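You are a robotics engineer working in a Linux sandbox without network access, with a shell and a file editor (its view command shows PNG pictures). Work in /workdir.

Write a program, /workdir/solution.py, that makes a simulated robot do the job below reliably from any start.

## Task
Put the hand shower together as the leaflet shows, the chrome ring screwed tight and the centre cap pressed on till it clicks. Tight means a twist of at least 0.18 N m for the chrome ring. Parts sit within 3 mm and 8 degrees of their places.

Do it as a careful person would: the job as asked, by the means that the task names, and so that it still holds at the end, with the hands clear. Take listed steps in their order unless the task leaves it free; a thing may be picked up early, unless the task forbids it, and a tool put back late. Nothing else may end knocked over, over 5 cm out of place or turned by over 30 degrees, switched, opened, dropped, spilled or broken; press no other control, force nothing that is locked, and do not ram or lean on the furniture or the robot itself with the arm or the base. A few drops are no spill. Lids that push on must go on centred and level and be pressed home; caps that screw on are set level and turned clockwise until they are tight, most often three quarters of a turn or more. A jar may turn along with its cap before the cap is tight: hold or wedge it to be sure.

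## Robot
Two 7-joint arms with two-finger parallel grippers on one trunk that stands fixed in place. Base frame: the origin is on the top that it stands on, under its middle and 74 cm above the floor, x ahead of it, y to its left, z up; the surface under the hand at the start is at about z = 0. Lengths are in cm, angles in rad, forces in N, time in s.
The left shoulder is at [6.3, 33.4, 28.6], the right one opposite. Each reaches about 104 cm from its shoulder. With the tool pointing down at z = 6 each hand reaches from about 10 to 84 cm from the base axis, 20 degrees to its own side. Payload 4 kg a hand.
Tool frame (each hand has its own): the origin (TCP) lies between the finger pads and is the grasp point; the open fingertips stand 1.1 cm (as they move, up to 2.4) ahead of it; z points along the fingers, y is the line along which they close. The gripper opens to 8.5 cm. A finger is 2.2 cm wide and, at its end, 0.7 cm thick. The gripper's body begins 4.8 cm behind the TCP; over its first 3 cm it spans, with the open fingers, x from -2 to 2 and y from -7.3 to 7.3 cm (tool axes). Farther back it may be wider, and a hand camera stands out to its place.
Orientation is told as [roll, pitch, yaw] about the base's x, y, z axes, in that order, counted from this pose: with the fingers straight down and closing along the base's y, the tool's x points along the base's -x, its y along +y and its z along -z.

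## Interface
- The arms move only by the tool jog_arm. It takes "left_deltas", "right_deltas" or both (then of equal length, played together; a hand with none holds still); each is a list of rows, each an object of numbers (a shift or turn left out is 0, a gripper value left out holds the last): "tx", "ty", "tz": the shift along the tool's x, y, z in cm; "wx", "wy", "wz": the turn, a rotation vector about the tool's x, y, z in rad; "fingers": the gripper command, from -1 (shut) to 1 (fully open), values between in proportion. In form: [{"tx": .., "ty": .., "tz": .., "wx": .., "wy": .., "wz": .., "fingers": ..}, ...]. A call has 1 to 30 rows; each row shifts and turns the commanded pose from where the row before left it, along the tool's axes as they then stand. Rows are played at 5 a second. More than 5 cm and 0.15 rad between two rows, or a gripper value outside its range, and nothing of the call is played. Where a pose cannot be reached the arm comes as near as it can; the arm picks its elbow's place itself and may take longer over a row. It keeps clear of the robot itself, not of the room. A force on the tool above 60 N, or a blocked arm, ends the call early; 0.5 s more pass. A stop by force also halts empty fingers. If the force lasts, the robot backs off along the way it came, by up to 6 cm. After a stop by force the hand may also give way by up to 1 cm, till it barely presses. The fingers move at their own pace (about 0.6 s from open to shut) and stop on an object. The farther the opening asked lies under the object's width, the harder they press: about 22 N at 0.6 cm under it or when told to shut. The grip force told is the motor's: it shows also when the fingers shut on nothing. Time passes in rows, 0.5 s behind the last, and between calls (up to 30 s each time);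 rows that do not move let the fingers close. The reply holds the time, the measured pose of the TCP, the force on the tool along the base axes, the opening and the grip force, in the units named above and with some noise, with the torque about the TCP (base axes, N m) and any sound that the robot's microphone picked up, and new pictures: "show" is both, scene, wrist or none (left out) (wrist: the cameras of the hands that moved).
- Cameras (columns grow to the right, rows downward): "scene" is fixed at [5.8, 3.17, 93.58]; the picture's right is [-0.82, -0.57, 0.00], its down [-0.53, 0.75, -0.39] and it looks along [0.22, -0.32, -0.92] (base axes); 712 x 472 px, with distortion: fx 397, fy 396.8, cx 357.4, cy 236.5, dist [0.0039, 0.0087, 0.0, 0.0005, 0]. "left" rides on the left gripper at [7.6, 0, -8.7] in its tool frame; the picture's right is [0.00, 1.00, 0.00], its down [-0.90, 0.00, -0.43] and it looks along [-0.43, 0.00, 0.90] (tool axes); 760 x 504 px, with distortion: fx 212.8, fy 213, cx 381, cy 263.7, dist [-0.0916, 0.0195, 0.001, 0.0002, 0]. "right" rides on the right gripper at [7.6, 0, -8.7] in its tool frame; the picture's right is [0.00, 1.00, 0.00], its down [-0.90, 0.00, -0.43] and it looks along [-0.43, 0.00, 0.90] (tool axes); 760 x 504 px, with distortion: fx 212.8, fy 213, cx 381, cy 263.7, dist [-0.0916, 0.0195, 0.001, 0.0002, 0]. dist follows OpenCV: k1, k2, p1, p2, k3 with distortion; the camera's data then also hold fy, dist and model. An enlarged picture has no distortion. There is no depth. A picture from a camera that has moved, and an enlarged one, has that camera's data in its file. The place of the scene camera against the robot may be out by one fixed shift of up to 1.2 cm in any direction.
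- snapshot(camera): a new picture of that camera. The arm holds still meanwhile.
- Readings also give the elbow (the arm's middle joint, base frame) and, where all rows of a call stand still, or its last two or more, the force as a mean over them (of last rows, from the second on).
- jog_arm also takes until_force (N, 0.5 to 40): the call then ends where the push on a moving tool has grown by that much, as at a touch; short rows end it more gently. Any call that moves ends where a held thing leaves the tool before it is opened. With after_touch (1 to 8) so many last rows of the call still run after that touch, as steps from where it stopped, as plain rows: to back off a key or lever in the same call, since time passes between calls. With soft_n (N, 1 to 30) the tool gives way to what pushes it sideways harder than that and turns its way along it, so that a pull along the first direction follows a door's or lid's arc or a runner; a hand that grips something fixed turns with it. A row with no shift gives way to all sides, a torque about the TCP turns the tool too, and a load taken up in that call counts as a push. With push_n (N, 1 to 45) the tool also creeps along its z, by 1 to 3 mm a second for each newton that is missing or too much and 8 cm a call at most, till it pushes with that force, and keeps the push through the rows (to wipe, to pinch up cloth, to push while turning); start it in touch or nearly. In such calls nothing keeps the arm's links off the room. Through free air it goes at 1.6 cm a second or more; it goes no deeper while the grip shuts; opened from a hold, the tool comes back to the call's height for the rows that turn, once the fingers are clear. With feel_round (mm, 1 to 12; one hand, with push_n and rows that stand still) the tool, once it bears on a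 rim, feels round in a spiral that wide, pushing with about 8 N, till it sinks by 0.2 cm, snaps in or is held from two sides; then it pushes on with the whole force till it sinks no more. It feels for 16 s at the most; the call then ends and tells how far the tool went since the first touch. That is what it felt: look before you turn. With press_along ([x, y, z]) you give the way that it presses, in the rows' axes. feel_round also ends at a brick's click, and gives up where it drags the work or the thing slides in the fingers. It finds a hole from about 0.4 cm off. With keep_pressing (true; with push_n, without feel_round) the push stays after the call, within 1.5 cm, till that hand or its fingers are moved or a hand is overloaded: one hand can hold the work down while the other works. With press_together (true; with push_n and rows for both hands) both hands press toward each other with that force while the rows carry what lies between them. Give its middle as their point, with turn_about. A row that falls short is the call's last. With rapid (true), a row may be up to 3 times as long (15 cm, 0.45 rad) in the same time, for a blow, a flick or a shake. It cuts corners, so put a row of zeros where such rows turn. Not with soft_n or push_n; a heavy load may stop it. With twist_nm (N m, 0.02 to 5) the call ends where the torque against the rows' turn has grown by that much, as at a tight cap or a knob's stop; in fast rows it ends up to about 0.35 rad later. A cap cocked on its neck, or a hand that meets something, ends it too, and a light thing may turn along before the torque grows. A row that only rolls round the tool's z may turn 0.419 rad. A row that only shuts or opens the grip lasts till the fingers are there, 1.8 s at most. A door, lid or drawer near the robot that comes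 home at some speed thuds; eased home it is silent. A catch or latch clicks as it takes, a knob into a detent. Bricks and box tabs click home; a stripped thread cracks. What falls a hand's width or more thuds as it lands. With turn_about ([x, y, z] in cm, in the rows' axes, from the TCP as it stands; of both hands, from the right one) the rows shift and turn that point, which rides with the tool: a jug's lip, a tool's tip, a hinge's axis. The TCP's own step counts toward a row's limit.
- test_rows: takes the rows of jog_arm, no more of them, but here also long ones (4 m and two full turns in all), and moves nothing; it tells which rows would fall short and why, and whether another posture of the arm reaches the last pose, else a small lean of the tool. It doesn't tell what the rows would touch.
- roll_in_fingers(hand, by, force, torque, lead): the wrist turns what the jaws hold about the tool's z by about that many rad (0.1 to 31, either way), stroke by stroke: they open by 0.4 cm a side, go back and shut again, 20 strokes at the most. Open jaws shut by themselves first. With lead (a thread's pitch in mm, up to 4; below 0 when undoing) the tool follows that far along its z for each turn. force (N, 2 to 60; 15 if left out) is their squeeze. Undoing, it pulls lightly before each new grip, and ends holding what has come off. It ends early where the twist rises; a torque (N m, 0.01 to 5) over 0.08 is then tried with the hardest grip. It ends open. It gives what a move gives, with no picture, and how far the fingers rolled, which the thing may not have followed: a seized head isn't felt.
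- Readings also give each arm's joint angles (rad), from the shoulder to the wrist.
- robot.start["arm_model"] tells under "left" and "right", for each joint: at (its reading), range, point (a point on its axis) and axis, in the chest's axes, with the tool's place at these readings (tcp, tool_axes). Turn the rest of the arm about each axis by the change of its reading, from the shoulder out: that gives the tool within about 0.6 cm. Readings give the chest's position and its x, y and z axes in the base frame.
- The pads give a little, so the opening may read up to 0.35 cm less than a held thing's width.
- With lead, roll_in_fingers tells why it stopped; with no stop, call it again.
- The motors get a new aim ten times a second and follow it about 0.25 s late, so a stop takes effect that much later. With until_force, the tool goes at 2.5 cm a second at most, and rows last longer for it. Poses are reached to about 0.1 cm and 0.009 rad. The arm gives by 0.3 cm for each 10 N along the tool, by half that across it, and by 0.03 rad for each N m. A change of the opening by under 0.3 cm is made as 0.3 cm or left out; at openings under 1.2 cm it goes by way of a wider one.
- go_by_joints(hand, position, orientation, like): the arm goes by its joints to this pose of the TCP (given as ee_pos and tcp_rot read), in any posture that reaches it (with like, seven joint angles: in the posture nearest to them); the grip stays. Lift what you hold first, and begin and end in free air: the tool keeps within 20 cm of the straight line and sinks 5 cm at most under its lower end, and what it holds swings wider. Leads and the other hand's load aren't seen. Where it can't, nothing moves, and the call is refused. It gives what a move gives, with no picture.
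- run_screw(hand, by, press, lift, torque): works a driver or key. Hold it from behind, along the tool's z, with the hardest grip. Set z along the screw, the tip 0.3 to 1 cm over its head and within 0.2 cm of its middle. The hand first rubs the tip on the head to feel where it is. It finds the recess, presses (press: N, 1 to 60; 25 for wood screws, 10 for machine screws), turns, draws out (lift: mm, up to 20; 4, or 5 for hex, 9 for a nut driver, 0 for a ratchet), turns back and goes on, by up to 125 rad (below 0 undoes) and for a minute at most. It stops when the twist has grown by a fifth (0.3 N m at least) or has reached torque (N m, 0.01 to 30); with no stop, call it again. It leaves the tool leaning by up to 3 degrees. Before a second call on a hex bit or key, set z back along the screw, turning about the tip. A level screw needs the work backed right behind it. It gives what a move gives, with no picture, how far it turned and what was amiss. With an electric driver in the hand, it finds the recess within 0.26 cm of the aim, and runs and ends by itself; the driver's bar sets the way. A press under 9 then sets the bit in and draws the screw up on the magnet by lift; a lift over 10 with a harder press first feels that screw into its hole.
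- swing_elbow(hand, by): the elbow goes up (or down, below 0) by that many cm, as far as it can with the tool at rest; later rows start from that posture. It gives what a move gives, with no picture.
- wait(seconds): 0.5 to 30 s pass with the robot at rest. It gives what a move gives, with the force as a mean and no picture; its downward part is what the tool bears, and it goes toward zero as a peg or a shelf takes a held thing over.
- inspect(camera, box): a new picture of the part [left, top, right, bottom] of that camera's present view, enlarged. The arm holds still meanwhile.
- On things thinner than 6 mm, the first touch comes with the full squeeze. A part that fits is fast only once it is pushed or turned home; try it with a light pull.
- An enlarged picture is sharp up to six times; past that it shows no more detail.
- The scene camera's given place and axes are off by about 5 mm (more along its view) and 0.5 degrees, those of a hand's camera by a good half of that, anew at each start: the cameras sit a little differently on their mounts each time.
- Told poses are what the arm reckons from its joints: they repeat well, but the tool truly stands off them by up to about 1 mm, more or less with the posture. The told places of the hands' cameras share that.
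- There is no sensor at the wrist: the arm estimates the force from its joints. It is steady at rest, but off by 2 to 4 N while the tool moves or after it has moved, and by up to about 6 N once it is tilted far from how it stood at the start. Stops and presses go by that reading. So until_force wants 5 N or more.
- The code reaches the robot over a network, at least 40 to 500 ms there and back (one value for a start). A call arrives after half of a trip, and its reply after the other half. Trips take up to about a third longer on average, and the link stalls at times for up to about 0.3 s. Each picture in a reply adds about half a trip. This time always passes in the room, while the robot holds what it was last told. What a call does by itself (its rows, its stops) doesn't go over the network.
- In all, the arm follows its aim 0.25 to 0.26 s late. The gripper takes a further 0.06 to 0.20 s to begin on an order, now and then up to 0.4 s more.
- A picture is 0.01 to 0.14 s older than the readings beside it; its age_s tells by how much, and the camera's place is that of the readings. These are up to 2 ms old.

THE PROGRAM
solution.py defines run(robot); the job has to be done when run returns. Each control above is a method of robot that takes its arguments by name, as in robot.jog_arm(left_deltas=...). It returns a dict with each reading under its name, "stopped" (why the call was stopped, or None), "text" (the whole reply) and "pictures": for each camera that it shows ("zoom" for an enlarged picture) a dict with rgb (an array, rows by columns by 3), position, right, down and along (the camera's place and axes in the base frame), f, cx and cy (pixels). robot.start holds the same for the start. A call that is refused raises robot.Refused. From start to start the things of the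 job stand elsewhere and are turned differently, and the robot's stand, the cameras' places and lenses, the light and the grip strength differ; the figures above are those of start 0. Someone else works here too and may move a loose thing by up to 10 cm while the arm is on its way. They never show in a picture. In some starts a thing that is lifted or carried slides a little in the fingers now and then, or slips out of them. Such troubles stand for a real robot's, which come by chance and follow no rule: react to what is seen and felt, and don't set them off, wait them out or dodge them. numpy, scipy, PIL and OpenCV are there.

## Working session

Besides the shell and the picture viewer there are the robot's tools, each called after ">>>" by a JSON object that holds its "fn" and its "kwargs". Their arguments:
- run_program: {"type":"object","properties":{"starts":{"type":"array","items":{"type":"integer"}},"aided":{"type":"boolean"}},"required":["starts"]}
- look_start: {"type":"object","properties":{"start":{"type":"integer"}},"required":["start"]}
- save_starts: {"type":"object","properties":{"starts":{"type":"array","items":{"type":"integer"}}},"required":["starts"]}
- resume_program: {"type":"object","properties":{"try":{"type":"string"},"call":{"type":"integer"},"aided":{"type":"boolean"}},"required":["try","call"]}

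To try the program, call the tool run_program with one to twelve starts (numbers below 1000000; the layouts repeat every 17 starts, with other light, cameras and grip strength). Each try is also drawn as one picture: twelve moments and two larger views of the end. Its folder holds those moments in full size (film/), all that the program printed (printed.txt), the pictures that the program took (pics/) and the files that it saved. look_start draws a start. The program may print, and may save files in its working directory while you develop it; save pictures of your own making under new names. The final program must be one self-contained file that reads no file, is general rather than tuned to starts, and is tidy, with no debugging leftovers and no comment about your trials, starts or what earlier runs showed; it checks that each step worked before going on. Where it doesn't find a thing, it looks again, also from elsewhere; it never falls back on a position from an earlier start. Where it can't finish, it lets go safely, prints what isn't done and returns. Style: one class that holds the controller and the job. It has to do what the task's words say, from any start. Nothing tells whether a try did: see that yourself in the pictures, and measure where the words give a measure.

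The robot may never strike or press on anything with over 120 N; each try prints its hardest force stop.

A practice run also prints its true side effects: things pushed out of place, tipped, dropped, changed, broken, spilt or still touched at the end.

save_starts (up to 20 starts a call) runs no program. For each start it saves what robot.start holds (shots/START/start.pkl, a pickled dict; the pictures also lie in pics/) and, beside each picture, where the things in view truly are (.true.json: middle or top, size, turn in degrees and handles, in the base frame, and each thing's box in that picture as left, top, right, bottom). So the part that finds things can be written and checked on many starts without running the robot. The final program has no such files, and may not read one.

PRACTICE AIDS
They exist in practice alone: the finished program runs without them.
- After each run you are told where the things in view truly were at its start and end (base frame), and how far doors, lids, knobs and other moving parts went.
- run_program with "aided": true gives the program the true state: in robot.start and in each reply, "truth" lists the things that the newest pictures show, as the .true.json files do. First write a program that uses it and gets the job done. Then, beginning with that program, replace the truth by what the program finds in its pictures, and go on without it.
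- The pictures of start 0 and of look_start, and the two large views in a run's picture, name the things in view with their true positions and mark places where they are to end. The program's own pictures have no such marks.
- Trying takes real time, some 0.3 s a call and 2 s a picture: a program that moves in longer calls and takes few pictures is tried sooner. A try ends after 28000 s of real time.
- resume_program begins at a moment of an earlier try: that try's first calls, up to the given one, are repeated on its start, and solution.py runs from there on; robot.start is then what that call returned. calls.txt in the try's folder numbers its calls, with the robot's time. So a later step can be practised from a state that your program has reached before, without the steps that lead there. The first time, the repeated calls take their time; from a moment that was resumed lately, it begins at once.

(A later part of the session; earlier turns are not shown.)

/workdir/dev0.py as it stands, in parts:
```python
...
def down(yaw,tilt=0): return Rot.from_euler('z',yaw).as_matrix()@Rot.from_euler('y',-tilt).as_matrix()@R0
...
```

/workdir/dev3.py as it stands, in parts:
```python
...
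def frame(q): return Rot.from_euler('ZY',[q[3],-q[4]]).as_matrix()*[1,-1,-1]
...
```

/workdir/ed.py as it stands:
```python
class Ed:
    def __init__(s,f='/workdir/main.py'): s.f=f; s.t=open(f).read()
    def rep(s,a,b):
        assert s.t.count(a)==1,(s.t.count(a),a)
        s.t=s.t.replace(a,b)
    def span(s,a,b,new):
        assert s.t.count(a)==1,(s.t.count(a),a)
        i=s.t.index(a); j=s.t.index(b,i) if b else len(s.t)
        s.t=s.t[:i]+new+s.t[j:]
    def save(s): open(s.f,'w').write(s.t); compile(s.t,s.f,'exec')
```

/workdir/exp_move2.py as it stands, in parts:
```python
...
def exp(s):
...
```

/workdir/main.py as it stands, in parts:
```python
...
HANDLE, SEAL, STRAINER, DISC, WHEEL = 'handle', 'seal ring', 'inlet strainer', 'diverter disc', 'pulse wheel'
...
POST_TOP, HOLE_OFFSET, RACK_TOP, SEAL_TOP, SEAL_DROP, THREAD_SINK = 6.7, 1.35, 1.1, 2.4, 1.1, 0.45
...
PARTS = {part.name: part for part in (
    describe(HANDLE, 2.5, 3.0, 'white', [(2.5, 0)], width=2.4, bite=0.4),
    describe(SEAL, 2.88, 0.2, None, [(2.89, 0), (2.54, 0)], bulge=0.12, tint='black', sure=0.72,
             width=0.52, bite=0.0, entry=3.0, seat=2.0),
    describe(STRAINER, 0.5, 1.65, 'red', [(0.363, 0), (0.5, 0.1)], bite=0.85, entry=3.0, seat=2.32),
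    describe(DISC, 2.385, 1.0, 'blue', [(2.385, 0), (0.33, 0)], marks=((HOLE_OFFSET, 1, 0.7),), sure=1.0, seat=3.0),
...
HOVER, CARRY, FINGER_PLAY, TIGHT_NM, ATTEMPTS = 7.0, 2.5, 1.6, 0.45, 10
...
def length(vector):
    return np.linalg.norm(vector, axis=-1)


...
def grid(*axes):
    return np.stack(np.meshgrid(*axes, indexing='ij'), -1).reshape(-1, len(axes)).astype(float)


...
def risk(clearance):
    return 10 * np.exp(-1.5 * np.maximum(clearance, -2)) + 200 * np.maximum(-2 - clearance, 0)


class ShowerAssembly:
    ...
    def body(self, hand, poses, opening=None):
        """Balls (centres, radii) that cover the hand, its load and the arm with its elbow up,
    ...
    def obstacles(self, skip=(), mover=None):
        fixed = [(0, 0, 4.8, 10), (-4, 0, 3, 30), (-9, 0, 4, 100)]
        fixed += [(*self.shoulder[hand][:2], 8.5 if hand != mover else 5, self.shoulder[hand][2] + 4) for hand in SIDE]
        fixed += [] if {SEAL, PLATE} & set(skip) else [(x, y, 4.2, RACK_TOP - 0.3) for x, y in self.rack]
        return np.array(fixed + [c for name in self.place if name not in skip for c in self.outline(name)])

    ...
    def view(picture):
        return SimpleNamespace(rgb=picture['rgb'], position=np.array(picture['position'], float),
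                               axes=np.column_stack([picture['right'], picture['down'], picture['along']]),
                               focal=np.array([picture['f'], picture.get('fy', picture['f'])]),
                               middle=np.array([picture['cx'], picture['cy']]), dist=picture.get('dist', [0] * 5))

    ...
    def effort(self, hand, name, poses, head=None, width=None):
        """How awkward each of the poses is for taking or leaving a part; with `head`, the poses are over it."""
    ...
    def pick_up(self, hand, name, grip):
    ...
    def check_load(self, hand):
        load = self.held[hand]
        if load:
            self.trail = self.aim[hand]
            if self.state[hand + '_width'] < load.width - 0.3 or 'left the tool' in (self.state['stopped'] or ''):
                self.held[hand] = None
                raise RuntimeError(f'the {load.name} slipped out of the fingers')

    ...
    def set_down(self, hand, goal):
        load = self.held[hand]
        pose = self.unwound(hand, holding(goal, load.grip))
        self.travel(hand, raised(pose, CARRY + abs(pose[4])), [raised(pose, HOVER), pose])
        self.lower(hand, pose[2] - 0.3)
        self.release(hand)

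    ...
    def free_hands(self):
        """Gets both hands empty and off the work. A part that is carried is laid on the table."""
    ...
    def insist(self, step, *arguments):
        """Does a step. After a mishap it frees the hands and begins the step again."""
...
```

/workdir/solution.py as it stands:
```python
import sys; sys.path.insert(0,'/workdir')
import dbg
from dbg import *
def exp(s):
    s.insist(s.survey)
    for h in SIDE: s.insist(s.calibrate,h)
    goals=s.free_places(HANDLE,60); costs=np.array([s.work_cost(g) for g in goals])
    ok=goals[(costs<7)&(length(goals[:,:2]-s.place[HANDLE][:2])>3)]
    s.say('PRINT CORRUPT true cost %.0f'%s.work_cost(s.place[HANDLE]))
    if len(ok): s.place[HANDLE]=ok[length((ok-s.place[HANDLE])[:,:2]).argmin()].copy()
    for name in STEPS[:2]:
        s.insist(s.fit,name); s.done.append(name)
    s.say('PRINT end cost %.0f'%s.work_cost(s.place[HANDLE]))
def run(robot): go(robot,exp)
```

```bash
cd /workdir; python - <<'E'
from ed import Ed
e=Ed()
e.rep('''        """The room that the arm has at each pose, with a row for each kind of limit. `other` is the other arm's body."""''',
'''        """The room that the arm has at each pose, a row for each kind of limit. `other` is the other arm's body."""''')
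e.rep('''        """The axis, pointed out of the part's top. Of parts with nozzles, the views that face an end tell which it is."""''',
'''        """The axis, pointed out of the part's top. On parts with nozzles, views that face an end tell which it is."""''')
e.rep('''        turned = [SimpleNamespace(**{**vars(view), 'position': (view.position - centre) @ frame, 'axes': frame.T @ view.axes})
''','''        turned = [changed(view, position=(view.position - centre) @ frame, axes=frame.T @ view.axes)
''')
e.rep('''        return SimpleNamespace(**{**vars(view), 'position': view.position + view.axes @ error[:3],
                                  'axes': view.axes @ Rotation.from_rotvec(error[3:6]).as_matrix()})
''','''        """The view with its camera shifted and turned by an error of its mount."""
        return changed(view, position=view.position + view.axes @ error[:3],
                       axes=view.axes @ Rotation.from_rotvec(error[3:6]).as_matrix())
''')
e.rep('''def unit(angle):
''','''def changed(record, **changes):
    return SimpleNamespace(**{**vars(record), **changes})


def unit(angle):
''')
e.rep('''        """The handle's turn, from its shaft: a band of lengthwise edges with wood on both sides. None if there is none."""''',
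'''        """The handle's turn, from its shaft: a band of lengthwise edges with wood on both sides. None without one."""''')
e.rep('''            return image[tuple(np.rint((half(offsets) + reach) / cell).astype(int) for half in (np.real, np.imag))].mean(1)
''','''            rows, columns = (np.rint((half(offsets) + reach) / cell).astype(int) for half in (np.real, np.imag))
            return image[rows, columns].mean(1)
''')
e.rep('''            cost += self.random.random(len(poses)) + sum(20 * np.exp(-length(eyes - view.position) / 8) for view in unlike)
''','''            cost += sum(20 * np.exp(-length(eyes - view.position) / 8) for view in unlike)
            cost += self.random.random(len(poses))
''')
e.rep('''            return (maps[:, level, a[..., 0], a[..., 1], layer] * maps[:, level, b[..., 0], b[..., 1], 1]).sum(0).mean(-1)
''','''            both = maps[:, level, a[..., 0], a[..., 1], layer] * maps[:, level, b[..., 0], b[..., 1], 1]
            return both.sum(0).mean(-1)
''')
e.rep('''            cost = self.effort(hand, name, poses, None, width) + awkward + 0.02 * length((poses - self.aim[hand])[:, :3])
''','''            cost = self.effort(hand, name, poses, None, width) + awkward
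            cost += 0.02 * length((poses - self.aim[hand])[:, :3])
''')
e.rep('''        awkward += 12 * lean ** 2 + 4 * ends[:, 4] ** 2 + 1000 * small * (touched < 0.4) + 5 * self.random.random(len(lean))
        askew = (40 + 80 * small) * np.maximum(np.arccos(level) - 0.1, 0) * (not by_wall) + 25 * small * (heights - under)
''','''        awkward += 12 * lean ** 2 + 4 * ends[:, 4] ** 2 + 5 * self.random.random(len(lean))
        awkward += 1000 * small * (touched < 0.4)
        askew = (40 + 80 * small) * np.maximum(np.arccos(level) - 0.1, 0) * (not by_wall)
        askew += 25 * small * (heights - under)
''')
e.rep('''        places = grid(np.arange(20, 58, 4), np.arange(-24, 25, 4), [PARTS[name].height], turns[:12 if name == HANDLE else 1])
''','''        places = grid(np.arange(20, 58, 4), np.arange(-24, 25, 4), [PARTS[name].height],
                      turns if name == HANDLE else [0])
''')
e.rep('''            rings = seen[:3] + np.array([[[2.3]], [[2.72]]]) * unit(np.arange(48) * np.pi / 24) + [[[0, 0, 0.7]], [[0] * 3]]
''','''            circle = unit(np.arange(48) * np.pi / 24)
            rings = seen[:3] + np.array([2.3 * circle + [0, 0, 0.7], 2.72 * circle])
''')
e.rep('''    `vanes` distances at which its edges run outward, `tint` the colour that fills its outline, and
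    `hollow` the radius of an edge that shows only when it lies upside down. When it lies askew,
    a fit of `sure` tells it from other things.
''','''    `vanes` distances at which its edges run outward, `grooves` depths of edges round its side,
    `tint` the colour that fills its outline, and `hollow` the radius of an edge that shows only
    when it lies upside down. When it lies askew, a fit of `sure` tells it from other things.
''')
e.rep('''def risk(clearance):
''','''def risk(clearance):
    """The cost of having only that much room."""
''')
e.rep('''    def obstacles(self, skip=(), mover=None):
''','''    def obstacles(self, skip=(), mover=None):
        """Upright cylinders that cover the trunk, the shoulders, the rack and the known parts."""
''')
e.rep('''    def pick_up(self, hand, name, grip):
''','''    def pick_up(self, hand, name, grip):
        """Takes a part and lifts it; from now on it counts as part of the hand."""
''')
e.rep('''    def check_load(self, hand):
''','''    def check_load(self, hand):
        """Notices a part that has left the fingers, and keeps track of where it was last held."""
''')
e.rep('''    def set_down(self, hand, goal):
''','''    def set_down(self, hand, goal):
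        """Carries the load to a place on the table and lets go of it when it touches."""
''')
e.save()
E
awk 'length>120{print FNR": "$0}' main.py; python -c "import main"; python t_plan.py 0 3 | cut -c1-200; sed -n 44,72p main.py
```

```text
--- 0 head [ 25.9 -24.8   3.    5.4] work 47.6 screw 47.5 left span 3.0 [-15.68   0.     4.91   3.14  -0.3 ] 0.16s
   move: min work 1.6 detour 1.5 left [ 7.5   0.   -0.16  0.    0.  ] [ 32.  -16.    3.    5.8] 4.8s
    seal l 1.2 l0.00 | stra l 1.7 l0.00 | disc r 2.6 l0.00 | whee l 1.8 l0.00 | cham l 1.1 l0.00 | plat l 1.3 l0.00 | ring r 3.9 l0.00 | cap r 3.0 l0.00 5.1s
--- 3 head [ 18.2 -22.8   3.    4.6] work 1263.5 screw 1239.7 right span 3.0 [11.    0.   -0.16  0.    0.  ] 0.15s
   move: min work 1.6 detour 1.5 left [ 7.5   0.   -0.16  0.    0.  ] [28.  -8.   3.   5.8] 4.9s
    seal r 1.9 l0.00 | stra l 1.1 l0.00 | disc r 11.1 l-0.15 | whee r 2.3 l0.00 | cham r 1.2 l0.00 | plat r 1.6 l0.00 | ring r 1.5 l0.00 | cap l 1.3 l0.00 5.3s


POST_TOP, HOLE_OFFSET, RACK_TOP, SEAL_TOP, SEAL_DROP, THREAD_SINK = 6.7, 1.35, 1.1, 2.4, 1.1, 0.45
NOZZLES = ((1.15, 10, 0.1), (1.75, 16, 0.1))
HOLE = describe('side hole', 0.55, 0.0, None, [(0.55, 0)])
PARTS = {part.name: part for part in (
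    describe(HANDLE, 2.5, 3.0, 'white', [(2.5, 0)], width=2.4, bite=0.4),
    describe(SEAL, 2.88, 0.2, None, [(2.89, 0), (2.54, 0)], bulge=0.12, tint='black', sure=0.72,
             width=0.52, bite=0.0, entry=3.0, seat=2.0),
    describe(STRAINER, 0.5, 1.65, 'red', [(0.363, 0), (0.5, 0.1)], bite=0.85, entry=3.0, seat=2.32),
    describe(DISC, 2.385, 1.0, 'blue', [(2.385, 0), (0.33, 0)], marks=((HOLE_OFFSET, 1, 0.7),), sure=1.0, seat=3.0),
    describe(WHEEL, 1.5, 0.9, None, [(0.62, 0), (0.385, 0)], marks=((1.2, 8, 0.08),), vanes=(0.95, 1.25),
             tint='orange', sure=0.36, width=2.85, seat=4.0),
    describe(CHAMBER, 2.385, 1.3, 'green', [(2.385, 0), (0.4, 0)], marks=NOZZLES, hollow=1.85, sure=0.72, seat=4.0),
    describe(PLATE, 2.39, 0.45, 'white', [(2.39, 0), (0.4, 0)], marks=NOZZLES, width=4.7, bite=0.03, seat=5.3),
    describe(RING, 2.88, 3.7, None, [(2.15, 0), (2.06, 0.09), (2.86, 0)], tint='grey', hollow=2.5, sure=0.6,
             bite=1.5, entry=5.8, seat=2.85),
    describe(CAP, 0.79, 1.2, 'dark', [(0.68, 0), (0.79, 0.11), (0.79, 1.2)], tint='black', hollow=0.35,
             grooves=(0.32,), sure=0.65, bite=0.4, seat=6.0))}
REVERSIBLE = (SEAL, STRAINER, DISC, WHEEL)
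LEAFLET_HALF_WIDTH, LEAFLET_HEIGHT, LEAFLET_DEPTH, LEAFLET_SLOPE = 21.0, 26.5, 19.3, np.radians(60)
SURVEY_SPOTS = ((46, 0), (20, 0), (75, 0), (28, -44), (28, 40), (58, -34), (58, 34))

OTHER = {'left': 'right', 'right': 'left'}
SIDE = {'left': 1, 'right': -1}
UPPER_ARM, FOREARM, WRIST_TO_TCP, OPEN = 42.1, 31.4, 30.9, 8.5
WRIST, ELBOW = -8, -4  # their indices among the balls that cover an arm
POSE_SCALE = np.array([1, 1, 1, 4, 20])  # makes the difference of two poses a length
CLEAR_VIEW = (162, 0, 598, 289)  # the part of a hand camera's picture that the fingers leave free
```

```bash
cd /workdir; python - <<'E'
from ed import Ed
e=Ed()
e.rep('''            except (RuntimeError, self.robot.Refused) as mishap:
''','''            except Exception as mishap:  # a failed check, a refused call, or a picture or plan that makes no sense
''')
e.rep('''        except Exception as reason:  # whatever went wrong, the hands have to let go
''','''        except RuntimeError as reason:
''')
e.rep('''        with suppress(RuntimeError, self.robot.Refused):
            self.free_hands()
''','''        with suppress(RuntimeError):
            self.insist(self.free_hands)
''')
e.rep('''POST_TOP, HOLE_OFFSET, RACK_TOP, SEAL_TOP, SEAL_DROP, THREAD_SINK = 6.7, 1.35, 1.1, 2.4, 1.1, 0.45
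''','''POST_TOP, RACK_TOP, SEAL_TOP = 6.7, 1.1, 2.4
HOLE_OFFSET = 1.35  # from the post to the side hole
SEAL_DROP = 1.1  # the seal ring is let go of this far over its seat
THREAD_SINK = 0.45  # the chrome ring goes down this far as it is screwed on
''')
e.rep('''HOVER, CARRY, FINGER_PLAY, TIGHT_NM, ATTEMPTS = 7.0, 2.5, 1.6, 0.45, 10
''','''HOVER, CARRY = 7.0, 2.5  # heights over a grip: for looking at a part, and for carrying it
FINGER_PLAY = 1.6  # how much wider than a part the fingers open
TIGHT_NM = 0.45  # well over the twist that is asked for, as its reading is rough
ATTEMPTS = 10
''')
e.save()
E
tail -n 36 main.py; cp main.py main_v13.py; cp main.py solution.py
```

```text
            if self.aim[hand][2] < 12:
                self.back_off(hand)
        for hand, load in self.held.items():
            if load:
                goals = self.free_places(load.name, 10)
                self.set_down(hand, goals[self.effort(hand, load.name, holding(goals, load.grip)).argmin()])

    def insist(self, step, *arguments):
        """Does a step. After a mishap it frees the hands and begins the step again."""
        for attempt in range(ATTEMPTS):
            try:
                if attempt:
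                    self.free_hands()
                return step(*arguments)
            except Exception as mishap:  # a failed check, a refused call, or a picture or plan that makes no sense
                print(f'Mishap: {mishap}.')
        raise RuntimeError('too many mishaps in one step')

    def run(self):
        try:
            self.insist(self.survey)
            for hand in SIDE:
                self.insist(self.calibrate, hand)
            for name in STEPS:
                self.insist(self.fit, name)
                if name == RING:
                    self.insist(self.screw_ring)
                self.done.append(name)
        except RuntimeError as reason:
            print(f'Giving up: {reason}. Not done: {", ".join(STEPS[len(self.done):])}.')
        with suppress(RuntimeError):
            self.insist(self.free_hands)


def run(robot):
    ShowerAssembly(robot).run()
```

>>> {"fn": "run_program", "kwargs": {"starts": [133,134,135,136,137,138,139,140,141,142,143,144]}}

```text
start 133: the program ran to its end; ended at 575 s after 399 calls; force stops 0; side effects: none; picture: runs/052_start133/film.png
truly, at the start (base frame, cm): shower handle middle [36.7, -12.5, 3.4], turned -53.0 degrees; seal ring middle [21.1, 14.7, 1.3], turned -45.0 degrees; inlet strainer middle [33.3, -20.4, 0.8], turned -1.0 degrees; diverter disc middle [32.0, 6.3, 0.5], turned -85.0 degrees; pulse wheel middle [18.1, -18.6, 0.5], turned 174.0 degrees; spray chamber middle [52.9, -13.2, 0.7], turned -137.0 degrees; nozzle plate middle [26.9, 10.2, 1.4], turned -42.0 degrees; chrome ring middle [41.1, 2.0, 1.8], turned 20.0 degrees; centre cap middle [51.9, -27.2, 0.6], turned 164.0 degrees; leaflet middle [52.1, 17.0, 13.3], turned -51.0 degrees
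truly, at the end (base frame, cm): shower handle middle [37.6, -12.2, 3.4], turned -55.0 degrees; seal ring middle [33.0, -5.7, 2.2], turned -55.0 degrees; inlet strainer middle [32.2, -4.6, 3.1], turned 76.0 degrees; diverter disc middle [33.0, -5.6, 3.5], turned -55.0 degrees; spray chamber middle [33.0, -5.6, 4.7], turned 125.0 degrees; nozzle plate middle [33.0, -5.6, 5.5], turned -56.0 degrees; chrome ring middle [33.0, -5.6, 4.2], turned 4.0 degrees; centre cap middle [33.0, -5.6, 6.5], turned 167.0 degrees; leaflet middle [52.1, 17.0, 13.3], turned -51.0 degrees

start 134: the program ran to its end; ended at 607 s after 450 calls; force stops 0; side effects: none; picture: runs/052_start134/film.png
truly, at the start (base frame, cm): shower handle middle [50.7, 10.0, 3.4], turned -79.0 degrees; seal ring middle [19.0, 11.0, 1.3], turned 0.0 degrees; inlet strainer middle [43.1, 11.0, 0.8], turned -29.0 degrees; diverter disc middle [37.2, 11.0, 0.5], turned 117.0 degrees; pulse wheel middle [29.1, -7.9, 0.5], turned -144.0 degrees; spray chamber middle [60.6, 9.9, 0.7], turned -33.0 degrees; nozzle plate middle [27.0, 11.0, 1.4], turned 0.0 degrees; chrome ring middle [69.7, 12.9, 1.8], turned -46.0 degrees; centre cap middle [80.1, -11.4, 0.6], turned 46.0 degrees; leaflet middle [43.7, 33.3, 13.3], turned 0.0 degrees
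truly, at the end (base frame, cm): shower handle middle [50.4, 9.7, 3.4], turned -81.0 degrees; seal ring middle [49.2, 17.7, 2.2], turned 9.0 degrees; diverter disc middle [49.2, 17.7, 3.5], turned -81.0 degrees; pulse wheel middle [49.2, 17.6, 4.5], turned -65.0 degrees; spray chamber middle [49.2, 17.6, 4.7], turned -76.0 degrees; nozzle plate middle [49.2, 17.6, 5.5], turned -75.0 degrees; chrome ring middle [49.2, 17.6, 4.2], turned -61.0 degrees; centre cap middle [49.2, 17.6, 6.5], turned 146.0 degrees; leaflet middle [43.7, 33.3, 13.3], turned 0.0 degrees

start 135: the program ran to its end; ended at 781 s after 490 calls; force stops 0; side effects: none; picture: runs/052_start135/film.png
truly, at the start (base frame, cm): shower handle middle [16.3, -30.7, 3.4], turned 89.0 degrees; seal ring middle [31.0, 1.0, 1.3], turned -90.0 degrees; inlet strainer middle [24.1, -29.0, 0.8], turned -119.0 degrees; diverter disc middle [12.2, -12.6, 0.5], turned -130.0 degrees; pulse wheel middle [42.9, -1.7, 0.5], turned 5.0 degrees; spray chamber middle [32.9, -21.4, 0.7], turned -163.0 degrees; nozzle plate middle [29.9, -6.9, 1.4], turned -95.0 degrees; chrome ring middle [23.5, -51.0, 1.8], turned -32.0 degrees; centre cap middle [27.0, -24.9, 0.6], turned -13.0 degrees; leaflet middle [52.5, -28.7, 13.3], turned -99.0 degrees
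truly, at the end (base frame, cm): shower handle middle [43.4, 12.6, 3.4], turned -29.0 degrees; seal ring middle [36.3, 16.5, 2.2], turned -88.0 degrees; inlet strainer middle [35.1, 17.1, 3.1], turned -18.0 degrees; diverter disc middle [36.4, 16.5, 3.5], turned -29.0 degrees; pulse wheel middle [36.3, 16.5, 4.5], turned 15.0 degrees; spray chamber middle [36.3, 16.5, 4.7], turned 150.0 degrees; nozzle plate middle [36.3, 16.5, 5.5], turned 150.0 degrees; chrome ring middle [36.3, 16.5, 4.2], turned -41.0 degrees; centre cap middle [36.3, 16.5, 6.5], turned -19.0 degrees; leaflet middle [52.5, -28.7, 13.3], turned -99.0 degrees
Mishap: the nozzle plate is not on its seat.

start 136: the program ran to its end; ended at 629 s after 422 calls; force stops 0; side effects: none; picture: runs/052_start136/film.png
truly, at the start (base frame, cm): shower handle middle [20.5, -18.8, 3.4], turned 132.0 degrees; seal ring middle [36.0, 6.0, 1.3], turned -90.0 degrees; inlet strainer middle [44.1, -16.5, 0.8], turned -159.0 degrees; diverter disc middle [21.2, 8.5, 0.5], turned -74.0 degrees; pulse wheel middle [27.8, 5.0, 0.5], turned -76.0 degrees; spray chamber middle [37.0, -26.3, 0.7], turned -40.0 degrees; nozzle plate middle [36.3, -1.9, 1.4], turned -87.0 degrees; chrome ring middle [35.7, -36.3, 1.8], turned -53.0 degrees; centre cap middle [30.8, -53.4, 0.6], turned 124.0 degrees; leaflet middle [58.8, -31.5, 13.3], turned -88.0 degrees
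truly, at the end (base frame, cm): shower handle middle [25.7, -12.1, 3.4], turned 148.0 degrees; seal ring middle [32.5, -16.5, 2.2], turned -94.0 degrees; inlet strainer middle [33.6, -17.2, 3.1], turned 149.0 degrees; diverter disc middle [32.5, -16.4, 3.5], turned 148.0 degrees; pulse wheel middle [32.5, -16.4, 4.5], turned -82.0 degrees; spray chamber middle [32.5, -16.5, 4.7], turned -32.0 degrees; nozzle plate middle [32.4, -16.5, 5.5], turned -30.0 degrees; chrome ring middle [32.5, -16.4, 4.2], turned -65.0 degrees; centre cap middle [32.5, -16.4, 6.5], turned 122.0 degrees; leaflet middle [58.8, -31.5, 13.3], turned -88.0 degrees

start 137: the program ran to its end; ended at 590 s after 392 calls; force stops 0; side effects: none; picture: runs/052_start137/film.png
truly, at the start (base frame, cm): shower handle middle [44.1, -10.8, 3.4], turned -165.0 degrees; seal ring middle [46.0, 16.0, 1.3], turned -90.0 degrees; inlet strainer middle [55.3, 9.0, 0.8], turned -61.0 degrees; diverter disc middle [26.3, 23.2, 0.5], turned -17.0 degrees; pulse wheel middle [37.8, -1.3, 0.5], turned 162.0 degrees; spray chamber middle [27.7, -25.8, 0.7], turned 46.0 degrees; nozzle plate middle [45.5, 8.4, 1.4], turned -90.0 degrees; chrome ring middle [44.0, -34.0, 1.8], turned -101.0 degrees; centre cap middle [22.1, -7.9, 0.6], turned -167.0 degrees; leaflet middle [67.7, -13.7, 13.3], turned -90.0 degrees
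truly, at the end (base frame, cm): shower handle middle [44.8, -10.8, 3.4], turned -167.0 degrees; seal ring middle [52.6, -9.0, 2.2], turned -93.0 degrees; diverter disc middle [52.6, -9.0, 3.5], turned -167.0 degrees; pulse wheel middle [52.6, -9.0, 4.5], turned 149.0 degrees; spray chamber middle [52.6, -9.0, 4.7], turned 18.0 degrees; nozzle plate middle [52.6, -9.1, 5.5], turned -162.0 degrees; chrome ring middle [52.6, -9.0, 4.2], turned -79.0 degrees; centre cap middle [52.6, -9.0, 6.5], turned -167.0 degrees; leaflet middle [67.7, -13.7, 13.3], turned -90.0 degrees

start 138: the program ran to its end; ended at 755 s after 536 calls; force stops 0; side effects: none; picture: runs/052_start138/film.png
truly, at the start (base frame, cm): shower handle middle [56.1, 15.1, 3.4], turned 100.0 degrees; seal ring middle [76.0, -6.0, 1.3], turned 180.0 degrees; inlet strainer middle [76.1, -13.4, 0.8], turned -19.0 degrees; diverter disc middle [71.5, 15.2, 0.5], turned -107.0 degrees; pulse wheel middle [58.6, -8.4, 0.5], turned 63.0 degrees; spray chamber middle [39.3, 2.5, 0.7], turned 44.0 degrees; nozzle plate middle [68.0, -6.0, 1.4], turned 180.0 degrees; chrome ring middle [19.8, -1.1, 1.8], turned 28.0 degrees; centre cap middle [36.3, 13.5, 0.6], turned -78.0 degrees; leaflet middle [50.1, -27.0, 13.3], turned -170.0 degrees
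truly, at the end (base frame, cm): shower handle middle [55.9, 14.9, 3.4], turned 103.0 degrees; seal ring middle [57.7, 7.2, 2.2], turned 139.0 degrees; diverter disc middle [57.7, 7.1, 3.5], turned 103.0 degrees; pulse wheel middle [57.7, 7.1, 4.5], turned 51.0 degrees; spray chamber middle [57.7, 7.1, 4.7], turned 100.0 degrees; nozzle plate middle [57.7, 7.1, 5.5], turned -78.0 degrees; chrome ring middle [57.7, 7.1, 4.2], turned 18.0 degrees; centre cap middle [57.7, 7.1, 6.5], turned -80.0 degrees; leaflet middle [50.1, -27.0, 13.3], turned -170.0 degrees
Mishap: the seal ring has shifted in the fingers.
Mishap: the seal ring slipped out of the fingers.
Mishap: the spray chamber slipped out of the fingers.

start 139: the program ran to its end; ended at 754 s after 484 calls; force stops 0; side effects: none; picture: runs/052_start139/film.png
truly, at the start (base frame, cm): shower handle middle [18.8, -14.8, 3.4], turned 86.0 degrees; seal ring middle [21.2, 15.6, 1.3], turned -45.0 degrees; inlet strainer middle [37.0, 7.3, 0.8], turned -176.0 degrees; diverter disc middle [9.5, 20.7, 0.5], turned -116.0 degrees; pulse wheel middle [34.2, 26.4, 0.5], turned -62.0 degrees; spray chamber middle [46.4, -17.3, 0.7], turned 147.0 degrees; nozzle plate middle [26.9, 9.9, 1.4], turned -45.0 degrees; chrome ring middle [60.0, -28.6, 1.8], turned 90.0 degrees; centre cap middle [39.9, -20.0, 0.6], turned 173.0 degrees; leaflet middle [59.4, 10.5, 13.3], turned -46.0 degrees
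truly, at the end (base frame, cm): shower handle middle [21.5, -3.4, 3.4], turned 151.0 degrees; seal ring middle [28.5, -7.3, 2.2], turned -59.0 degrees; inlet strainer middle [29.7, -8.0, 3.1], turned -153.0 degrees; diverter disc middle [28.5, -7.3, 3.5], turned 151.0 degrees; pulse wheel middle [28.5, -7.3, 4.5], turned -71.0 degrees; spray chamber middle [28.5, -7.3, 4.7], turned 157.0 degrees; nozzle plate middle [28.5, -7.3, 5.5], turned -27.0 degrees; chrome ring middle [28.5, -7.3, 4.2], turned 79.0 degrees; centre cap middle [28.5, -7.3, 6.5], turned 174.0 degrees; leaflet middle [59.4, 10.5, 13.3], turned -46.0 degrees
Mishap: the pulse wheel is no longer under the fingers.

start 140: the program ran to its end; ended at 685 s after 468 calls; force stops 0; side effects: none; picture: runs/052_start140/film.png
truly, at the start (base frame, cm): shower handle middle [19.7, -12.6, 3.4], turned 85.0 degrees; seal ring middle [36.0, 6.0, 1.3], turned -90.0 degrees; inlet strainer middle [25.9, -22.3, 0.8], turned 88.0 degrees; diverter disc middle [23.6, 17.0, 0.5], turned -7.0 degrees; pulse wheel middle [35.4, 14.4, 0.5], turned 147.0 degrees; spray chamber middle [17.8, -52.5, 0.7], turned 71.0 degrees; nozzle plate middle [36.0, -2.0, 1.4], turned -90.0 degrees; chrome ring middle [31.5, -54.7, 1.8], turned -126.0 degrees; centre cap middle [29.1, -36.8, 0.6], turned 161.0 degrees; leaflet middle [56.1, -25.6, 13.3], turned -97.0 degrees
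truly, at the end (base frame, cm): shower handle middle [16.1, -11.7, 3.4], turned 179.0 degrees; seal ring middle [24.1, -11.9, 2.2], turned -103.0 degrees; inlet strainer middle [25.5, -12.0, 3.1], turned 171.0 degrees; diverter disc middle [24.2, -11.9, 3.5], turned 179.0 degrees; pulse wheel middle [24.2, -11.9, 4.5], turned 135.0 degrees; spray chamber middle [24.1, -11.9, 4.7], turned -177.0 degrees; nozzle plate middle [24.1, -11.9, 5.5], turned -178.0 degrees; chrome ring middle [24.1, -11.9, 4.2], turned -137.0 degrees; centre cap middle [24.1, -11.9, 6.5], turned 160.0 degrees; leaflet middle [56.1, -25.6, 13.3], turned -97.0 degrees

start 141: the program ran to its end; ended at 886 s after 546 calls; force stops 0; side effects: none; picture: runs/052_start141/film.png
truly, at the start (base frame, cm): shower handle middle [45.1, -11.6, 3.4], turned -6.0 degrees; seal ring middle [14.0, 6.0, 1.3], turned 0.0 degrees; inlet strainer middle [49.5, 10.1, 0.8], turned 117.0 degrees; diverter disc middle [28.4, -2.7, 0.5], turned 125.0 degrees; pulse wheel middle [40.5, 12.1, 0.5], turned 152.0 degrees; spray chamber middle [58.6, -1.7, 0.7], turned -94.0 degrees; nozzle plate middle [22.3, 6.6, 1.4], turned 2.0 degrees; chrome ring middle [60.8, 12.4, 1.8], turned -104.0 degrees; centre cap middle [61.8, -13.4, 0.6], turned 56.0 degrees; leaflet middle [45.9, 28.9, 13.3], turned 4.0 degrees
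truly, at the end (base frame, cm): shower handle middle [45.3, -11.0, 3.4], turned -7.0 degrees; seal ring middle [37.3, -10.1, 2.2], turned -5.0 degrees; inlet strainer middle [36.0, -9.9, 3.1], turned -87.0 degrees; diverter disc middle [37.3, -10.1, 3.5], turned -9.0 degrees; pulse wheel middle [37.3, -10.1, 4.5], turned 134.0 degrees; spray chamber middle [37.3, -10.1, 4.7], turned 176.0 degrees; nozzle plate middle [37.3, -10.1, 5.5], turned -4.0 degrees; chrome ring middle [37.3, -10.1, 4.2], turned -119.0 degrees; centre cap middle [37.3, -10.1, 6.5], turned 64.0 degrees; leaflet middle [45.9, 28.9, 13.3], turned 4.0 degrees
Mishap: the inlet strainer slipped out of the fingers.
Mishap: the inlet strainer slipped out of the fingers.
Mishap: the nozzle plate slipped out of the fingers.

start 142: the program ran to its end; ended at 1042 s after 524 calls; force stops 0; side effects: none; picture: runs/052_start142/film.png
truly, at the start (base frame, cm): shower handle middle [57.6, -1.2, 3.4], turned -168.0 degrees; seal ring middle [19.4, 10.3, 1.3], turned -2.0 degrees; inlet strainer middle [54.2, -19.3, 0.8], turned 145.0 degrees; diverter disc middle [27.8, -7.9, 0.5], turned 174.0 degrees; pulse wheel middle [43.0, -3.2, 0.5], turned 83.0 degrees; spray chamber middle [68.0, 11.4, 0.7], turned -106.0 degrees; nozzle plate middle [27.0, 11.0, 1.4], turned 0.0 degrees; chrome ring middle [83.4, 2.1, 1.8], turned -40.0 degrees; centre cap middle [38.9, -0.2, 0.6], turned 13.0 degrees; leaflet middle [54.8, 28.6, 13.3], turned -3.0 degrees
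truly, at the end (base frame, cm): shower handle middle [57.9, 0.2, 3.4], turned 179.0 degrees; seal ring middle [66.0, 0.1, 2.2], turned -18.0 degrees; inlet strainer middle [67.3, 0.1, 3.1], turned 122.0 degrees; diverter disc middle [66.0, 0.1, 3.5], turned -179.0 degrees; pulse wheel middle [66.0, 0.1, 4.5], turned 88.0 degrees; spray chamber middle [66.0, 0.1, 4.7], turned -3.0 degrees; nozzle plate middle [66.0, 0.1, 5.5], turned 2.0 degrees; chrome ring middle [66.0, 0.1, 4.2], turned -113.0 degrees; centre cap middle [66.0, 0.1, 6.5], turned 8.0 degrees; leaflet middle [54.8, 28.6, 13.3], turned -3.0 degrees
Mishap: the diverter disc stops 2.7 cm above its seat.
Mishap: the diverter disc stops 2.9 cm above its seat.

start 143: the program ran to its end; ended at 827 s after 451 calls; force stops 0; side effects: none; picture: runs/052_start143/film.png
truly, at the start (base frame, cm): shower handle middle [67.2, 2.0, 3.4], turned 31.0 degrees; seal ring middle [29.5, 10.4, 1.3], turned 0.0 degrees; inlet strainer middle [18.8, 15.0, 0.8], turned 133.0 degrees; diverter disc middle [50.3, -4.6, 0.5], turned 96.0 degrees; pulse wheel middle [50.5, 5.2, 0.5], turned -111.0 degrees; spray chamber middle [89.3, 3.0, 0.7], turned -155.0 degrees; nozzle plate middle [37.0, 12.2, 1.4], turned 0.0 degrees; chrome ring middle [47.9, 14.7, 1.8], turned 18.0 degrees; centre cap middle [84.3, -13.7, 0.6], turned 126.0 degrees; leaflet middle [59.9, 30.5, 13.3], turned 1.0 degrees
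truly, at the end (base frame, cm): shower handle middle [44.5, -18.7, 3.4], turned -60.0 degrees; seal ring middle [40.5, -11.7, 2.2], turned -1.0 degrees; inlet strainer middle [39.8, -10.5, 3.1], turned 180.0 degrees; diverter disc middle [40.5, -11.7, 3.5], turned -60.0 degrees; pulse wheel middle [40.5, -11.7, 4.5], turned -114.0 degrees; spray chamber middle [40.5, -11.7, 4.7], turned 116.0 degrees; nozzle plate middle [40.5, -11.7, 5.5], turned -66.0 degrees; chrome ring middle [40.5, -11.7, 4.2], turned 8.0 degrees; centre cap middle [40.5, -11.7, 6.5], turned -174.0 degrees; leaflet middle [59.9, 30.5, 13.3], turned 1.0 degrees

start 144: the program ran to its end; ended at 1023 s after 550 calls; force stops 0; side effects: none; picture: runs/052_start144/film.png
truly, at the start (base frame, cm): shower handle middle [16.5, -17.7, 3.4], turned -126.0 degrees; seal ring middle [17.7, 19.1, 1.3], turned -45.0 degrees; inlet strainer middle [28.7, -17.0, 0.8], turned 32.0 degrees; diverter disc middle [27.8, 27.8, 0.5], turned 41.0 degrees; pulse wheel middle [38.4, -0.2, 0.5], turned 129.0 degrees; spray chamber middle [46.4, -21.8, 0.7], turned -72.0 degrees; nozzle plate middle [22.7, 12.8, 1.4], turned -46.0 degrees; chrome ring middle [39.2, -12.1, 1.8], turned 127.0 degrees; centre cap middle [28.7, -31.1, 0.6], turned 149.0 degrees; leaflet middle [56.1, 8.1, 13.3], turned -45.0 degrees
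truly, at the end (base frame, cm): shower handle middle [16.2, -11.2, 3.4], turned -178.0 degrees; seal ring middle [24.3, -11.0, 2.2], turned -13.0 degrees; inlet strainer middle [25.7, -11.0, 3.1], turned 78.0 degrees; diverter disc middle [24.3, -11.0, 3.5], turned -178.0 degrees; pulse wheel middle [24.3, -11.0, 4.5], turned 159.0 degrees; spray chamber middle [24.3, -11.0, 4.7], turned 0.0 degrees; nozzle plate middle [24.3, -11.0, 5.5], turned 0.0 degrees; chrome ring middle [24.3, -11.0, 4.2], turned 116.0 degrees; centre cap middle [24.3, -11.0, 6.5], turned 154.0 degrees; leaflet middle [56.1, 8.1, 13.3], turned -45.0 degrees
Mishap: the seal ring slipped out of the fingers.
Mishap: the diverter disc has shifted in the fingers.
Mishap: the diverter disc slipped out of the fingers.
```

```bash
cd /workdir && cmp main.py solution.py && cmp main_v13.py solution.py && echo same && wc -l solution.py && ls runs | tail -14 && ls runs/052_start142 && cat runs/052_start142/printed.txt
```

```text
same
1515 solution.py
051_start7
051_start8
052_start133
052_start134
052_start135
052_start136
052_start137
052_start138
052_start139
052_start140
052_start141
052_start142
052_start143
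052_start144
calls.txt
film
film.png
pics
printed.txt
solution.py
Mishap: the diverter disc stops 2.7 cm above its seat.
Mishap: the diverter disc stops 2.9 cm above its seat.
```

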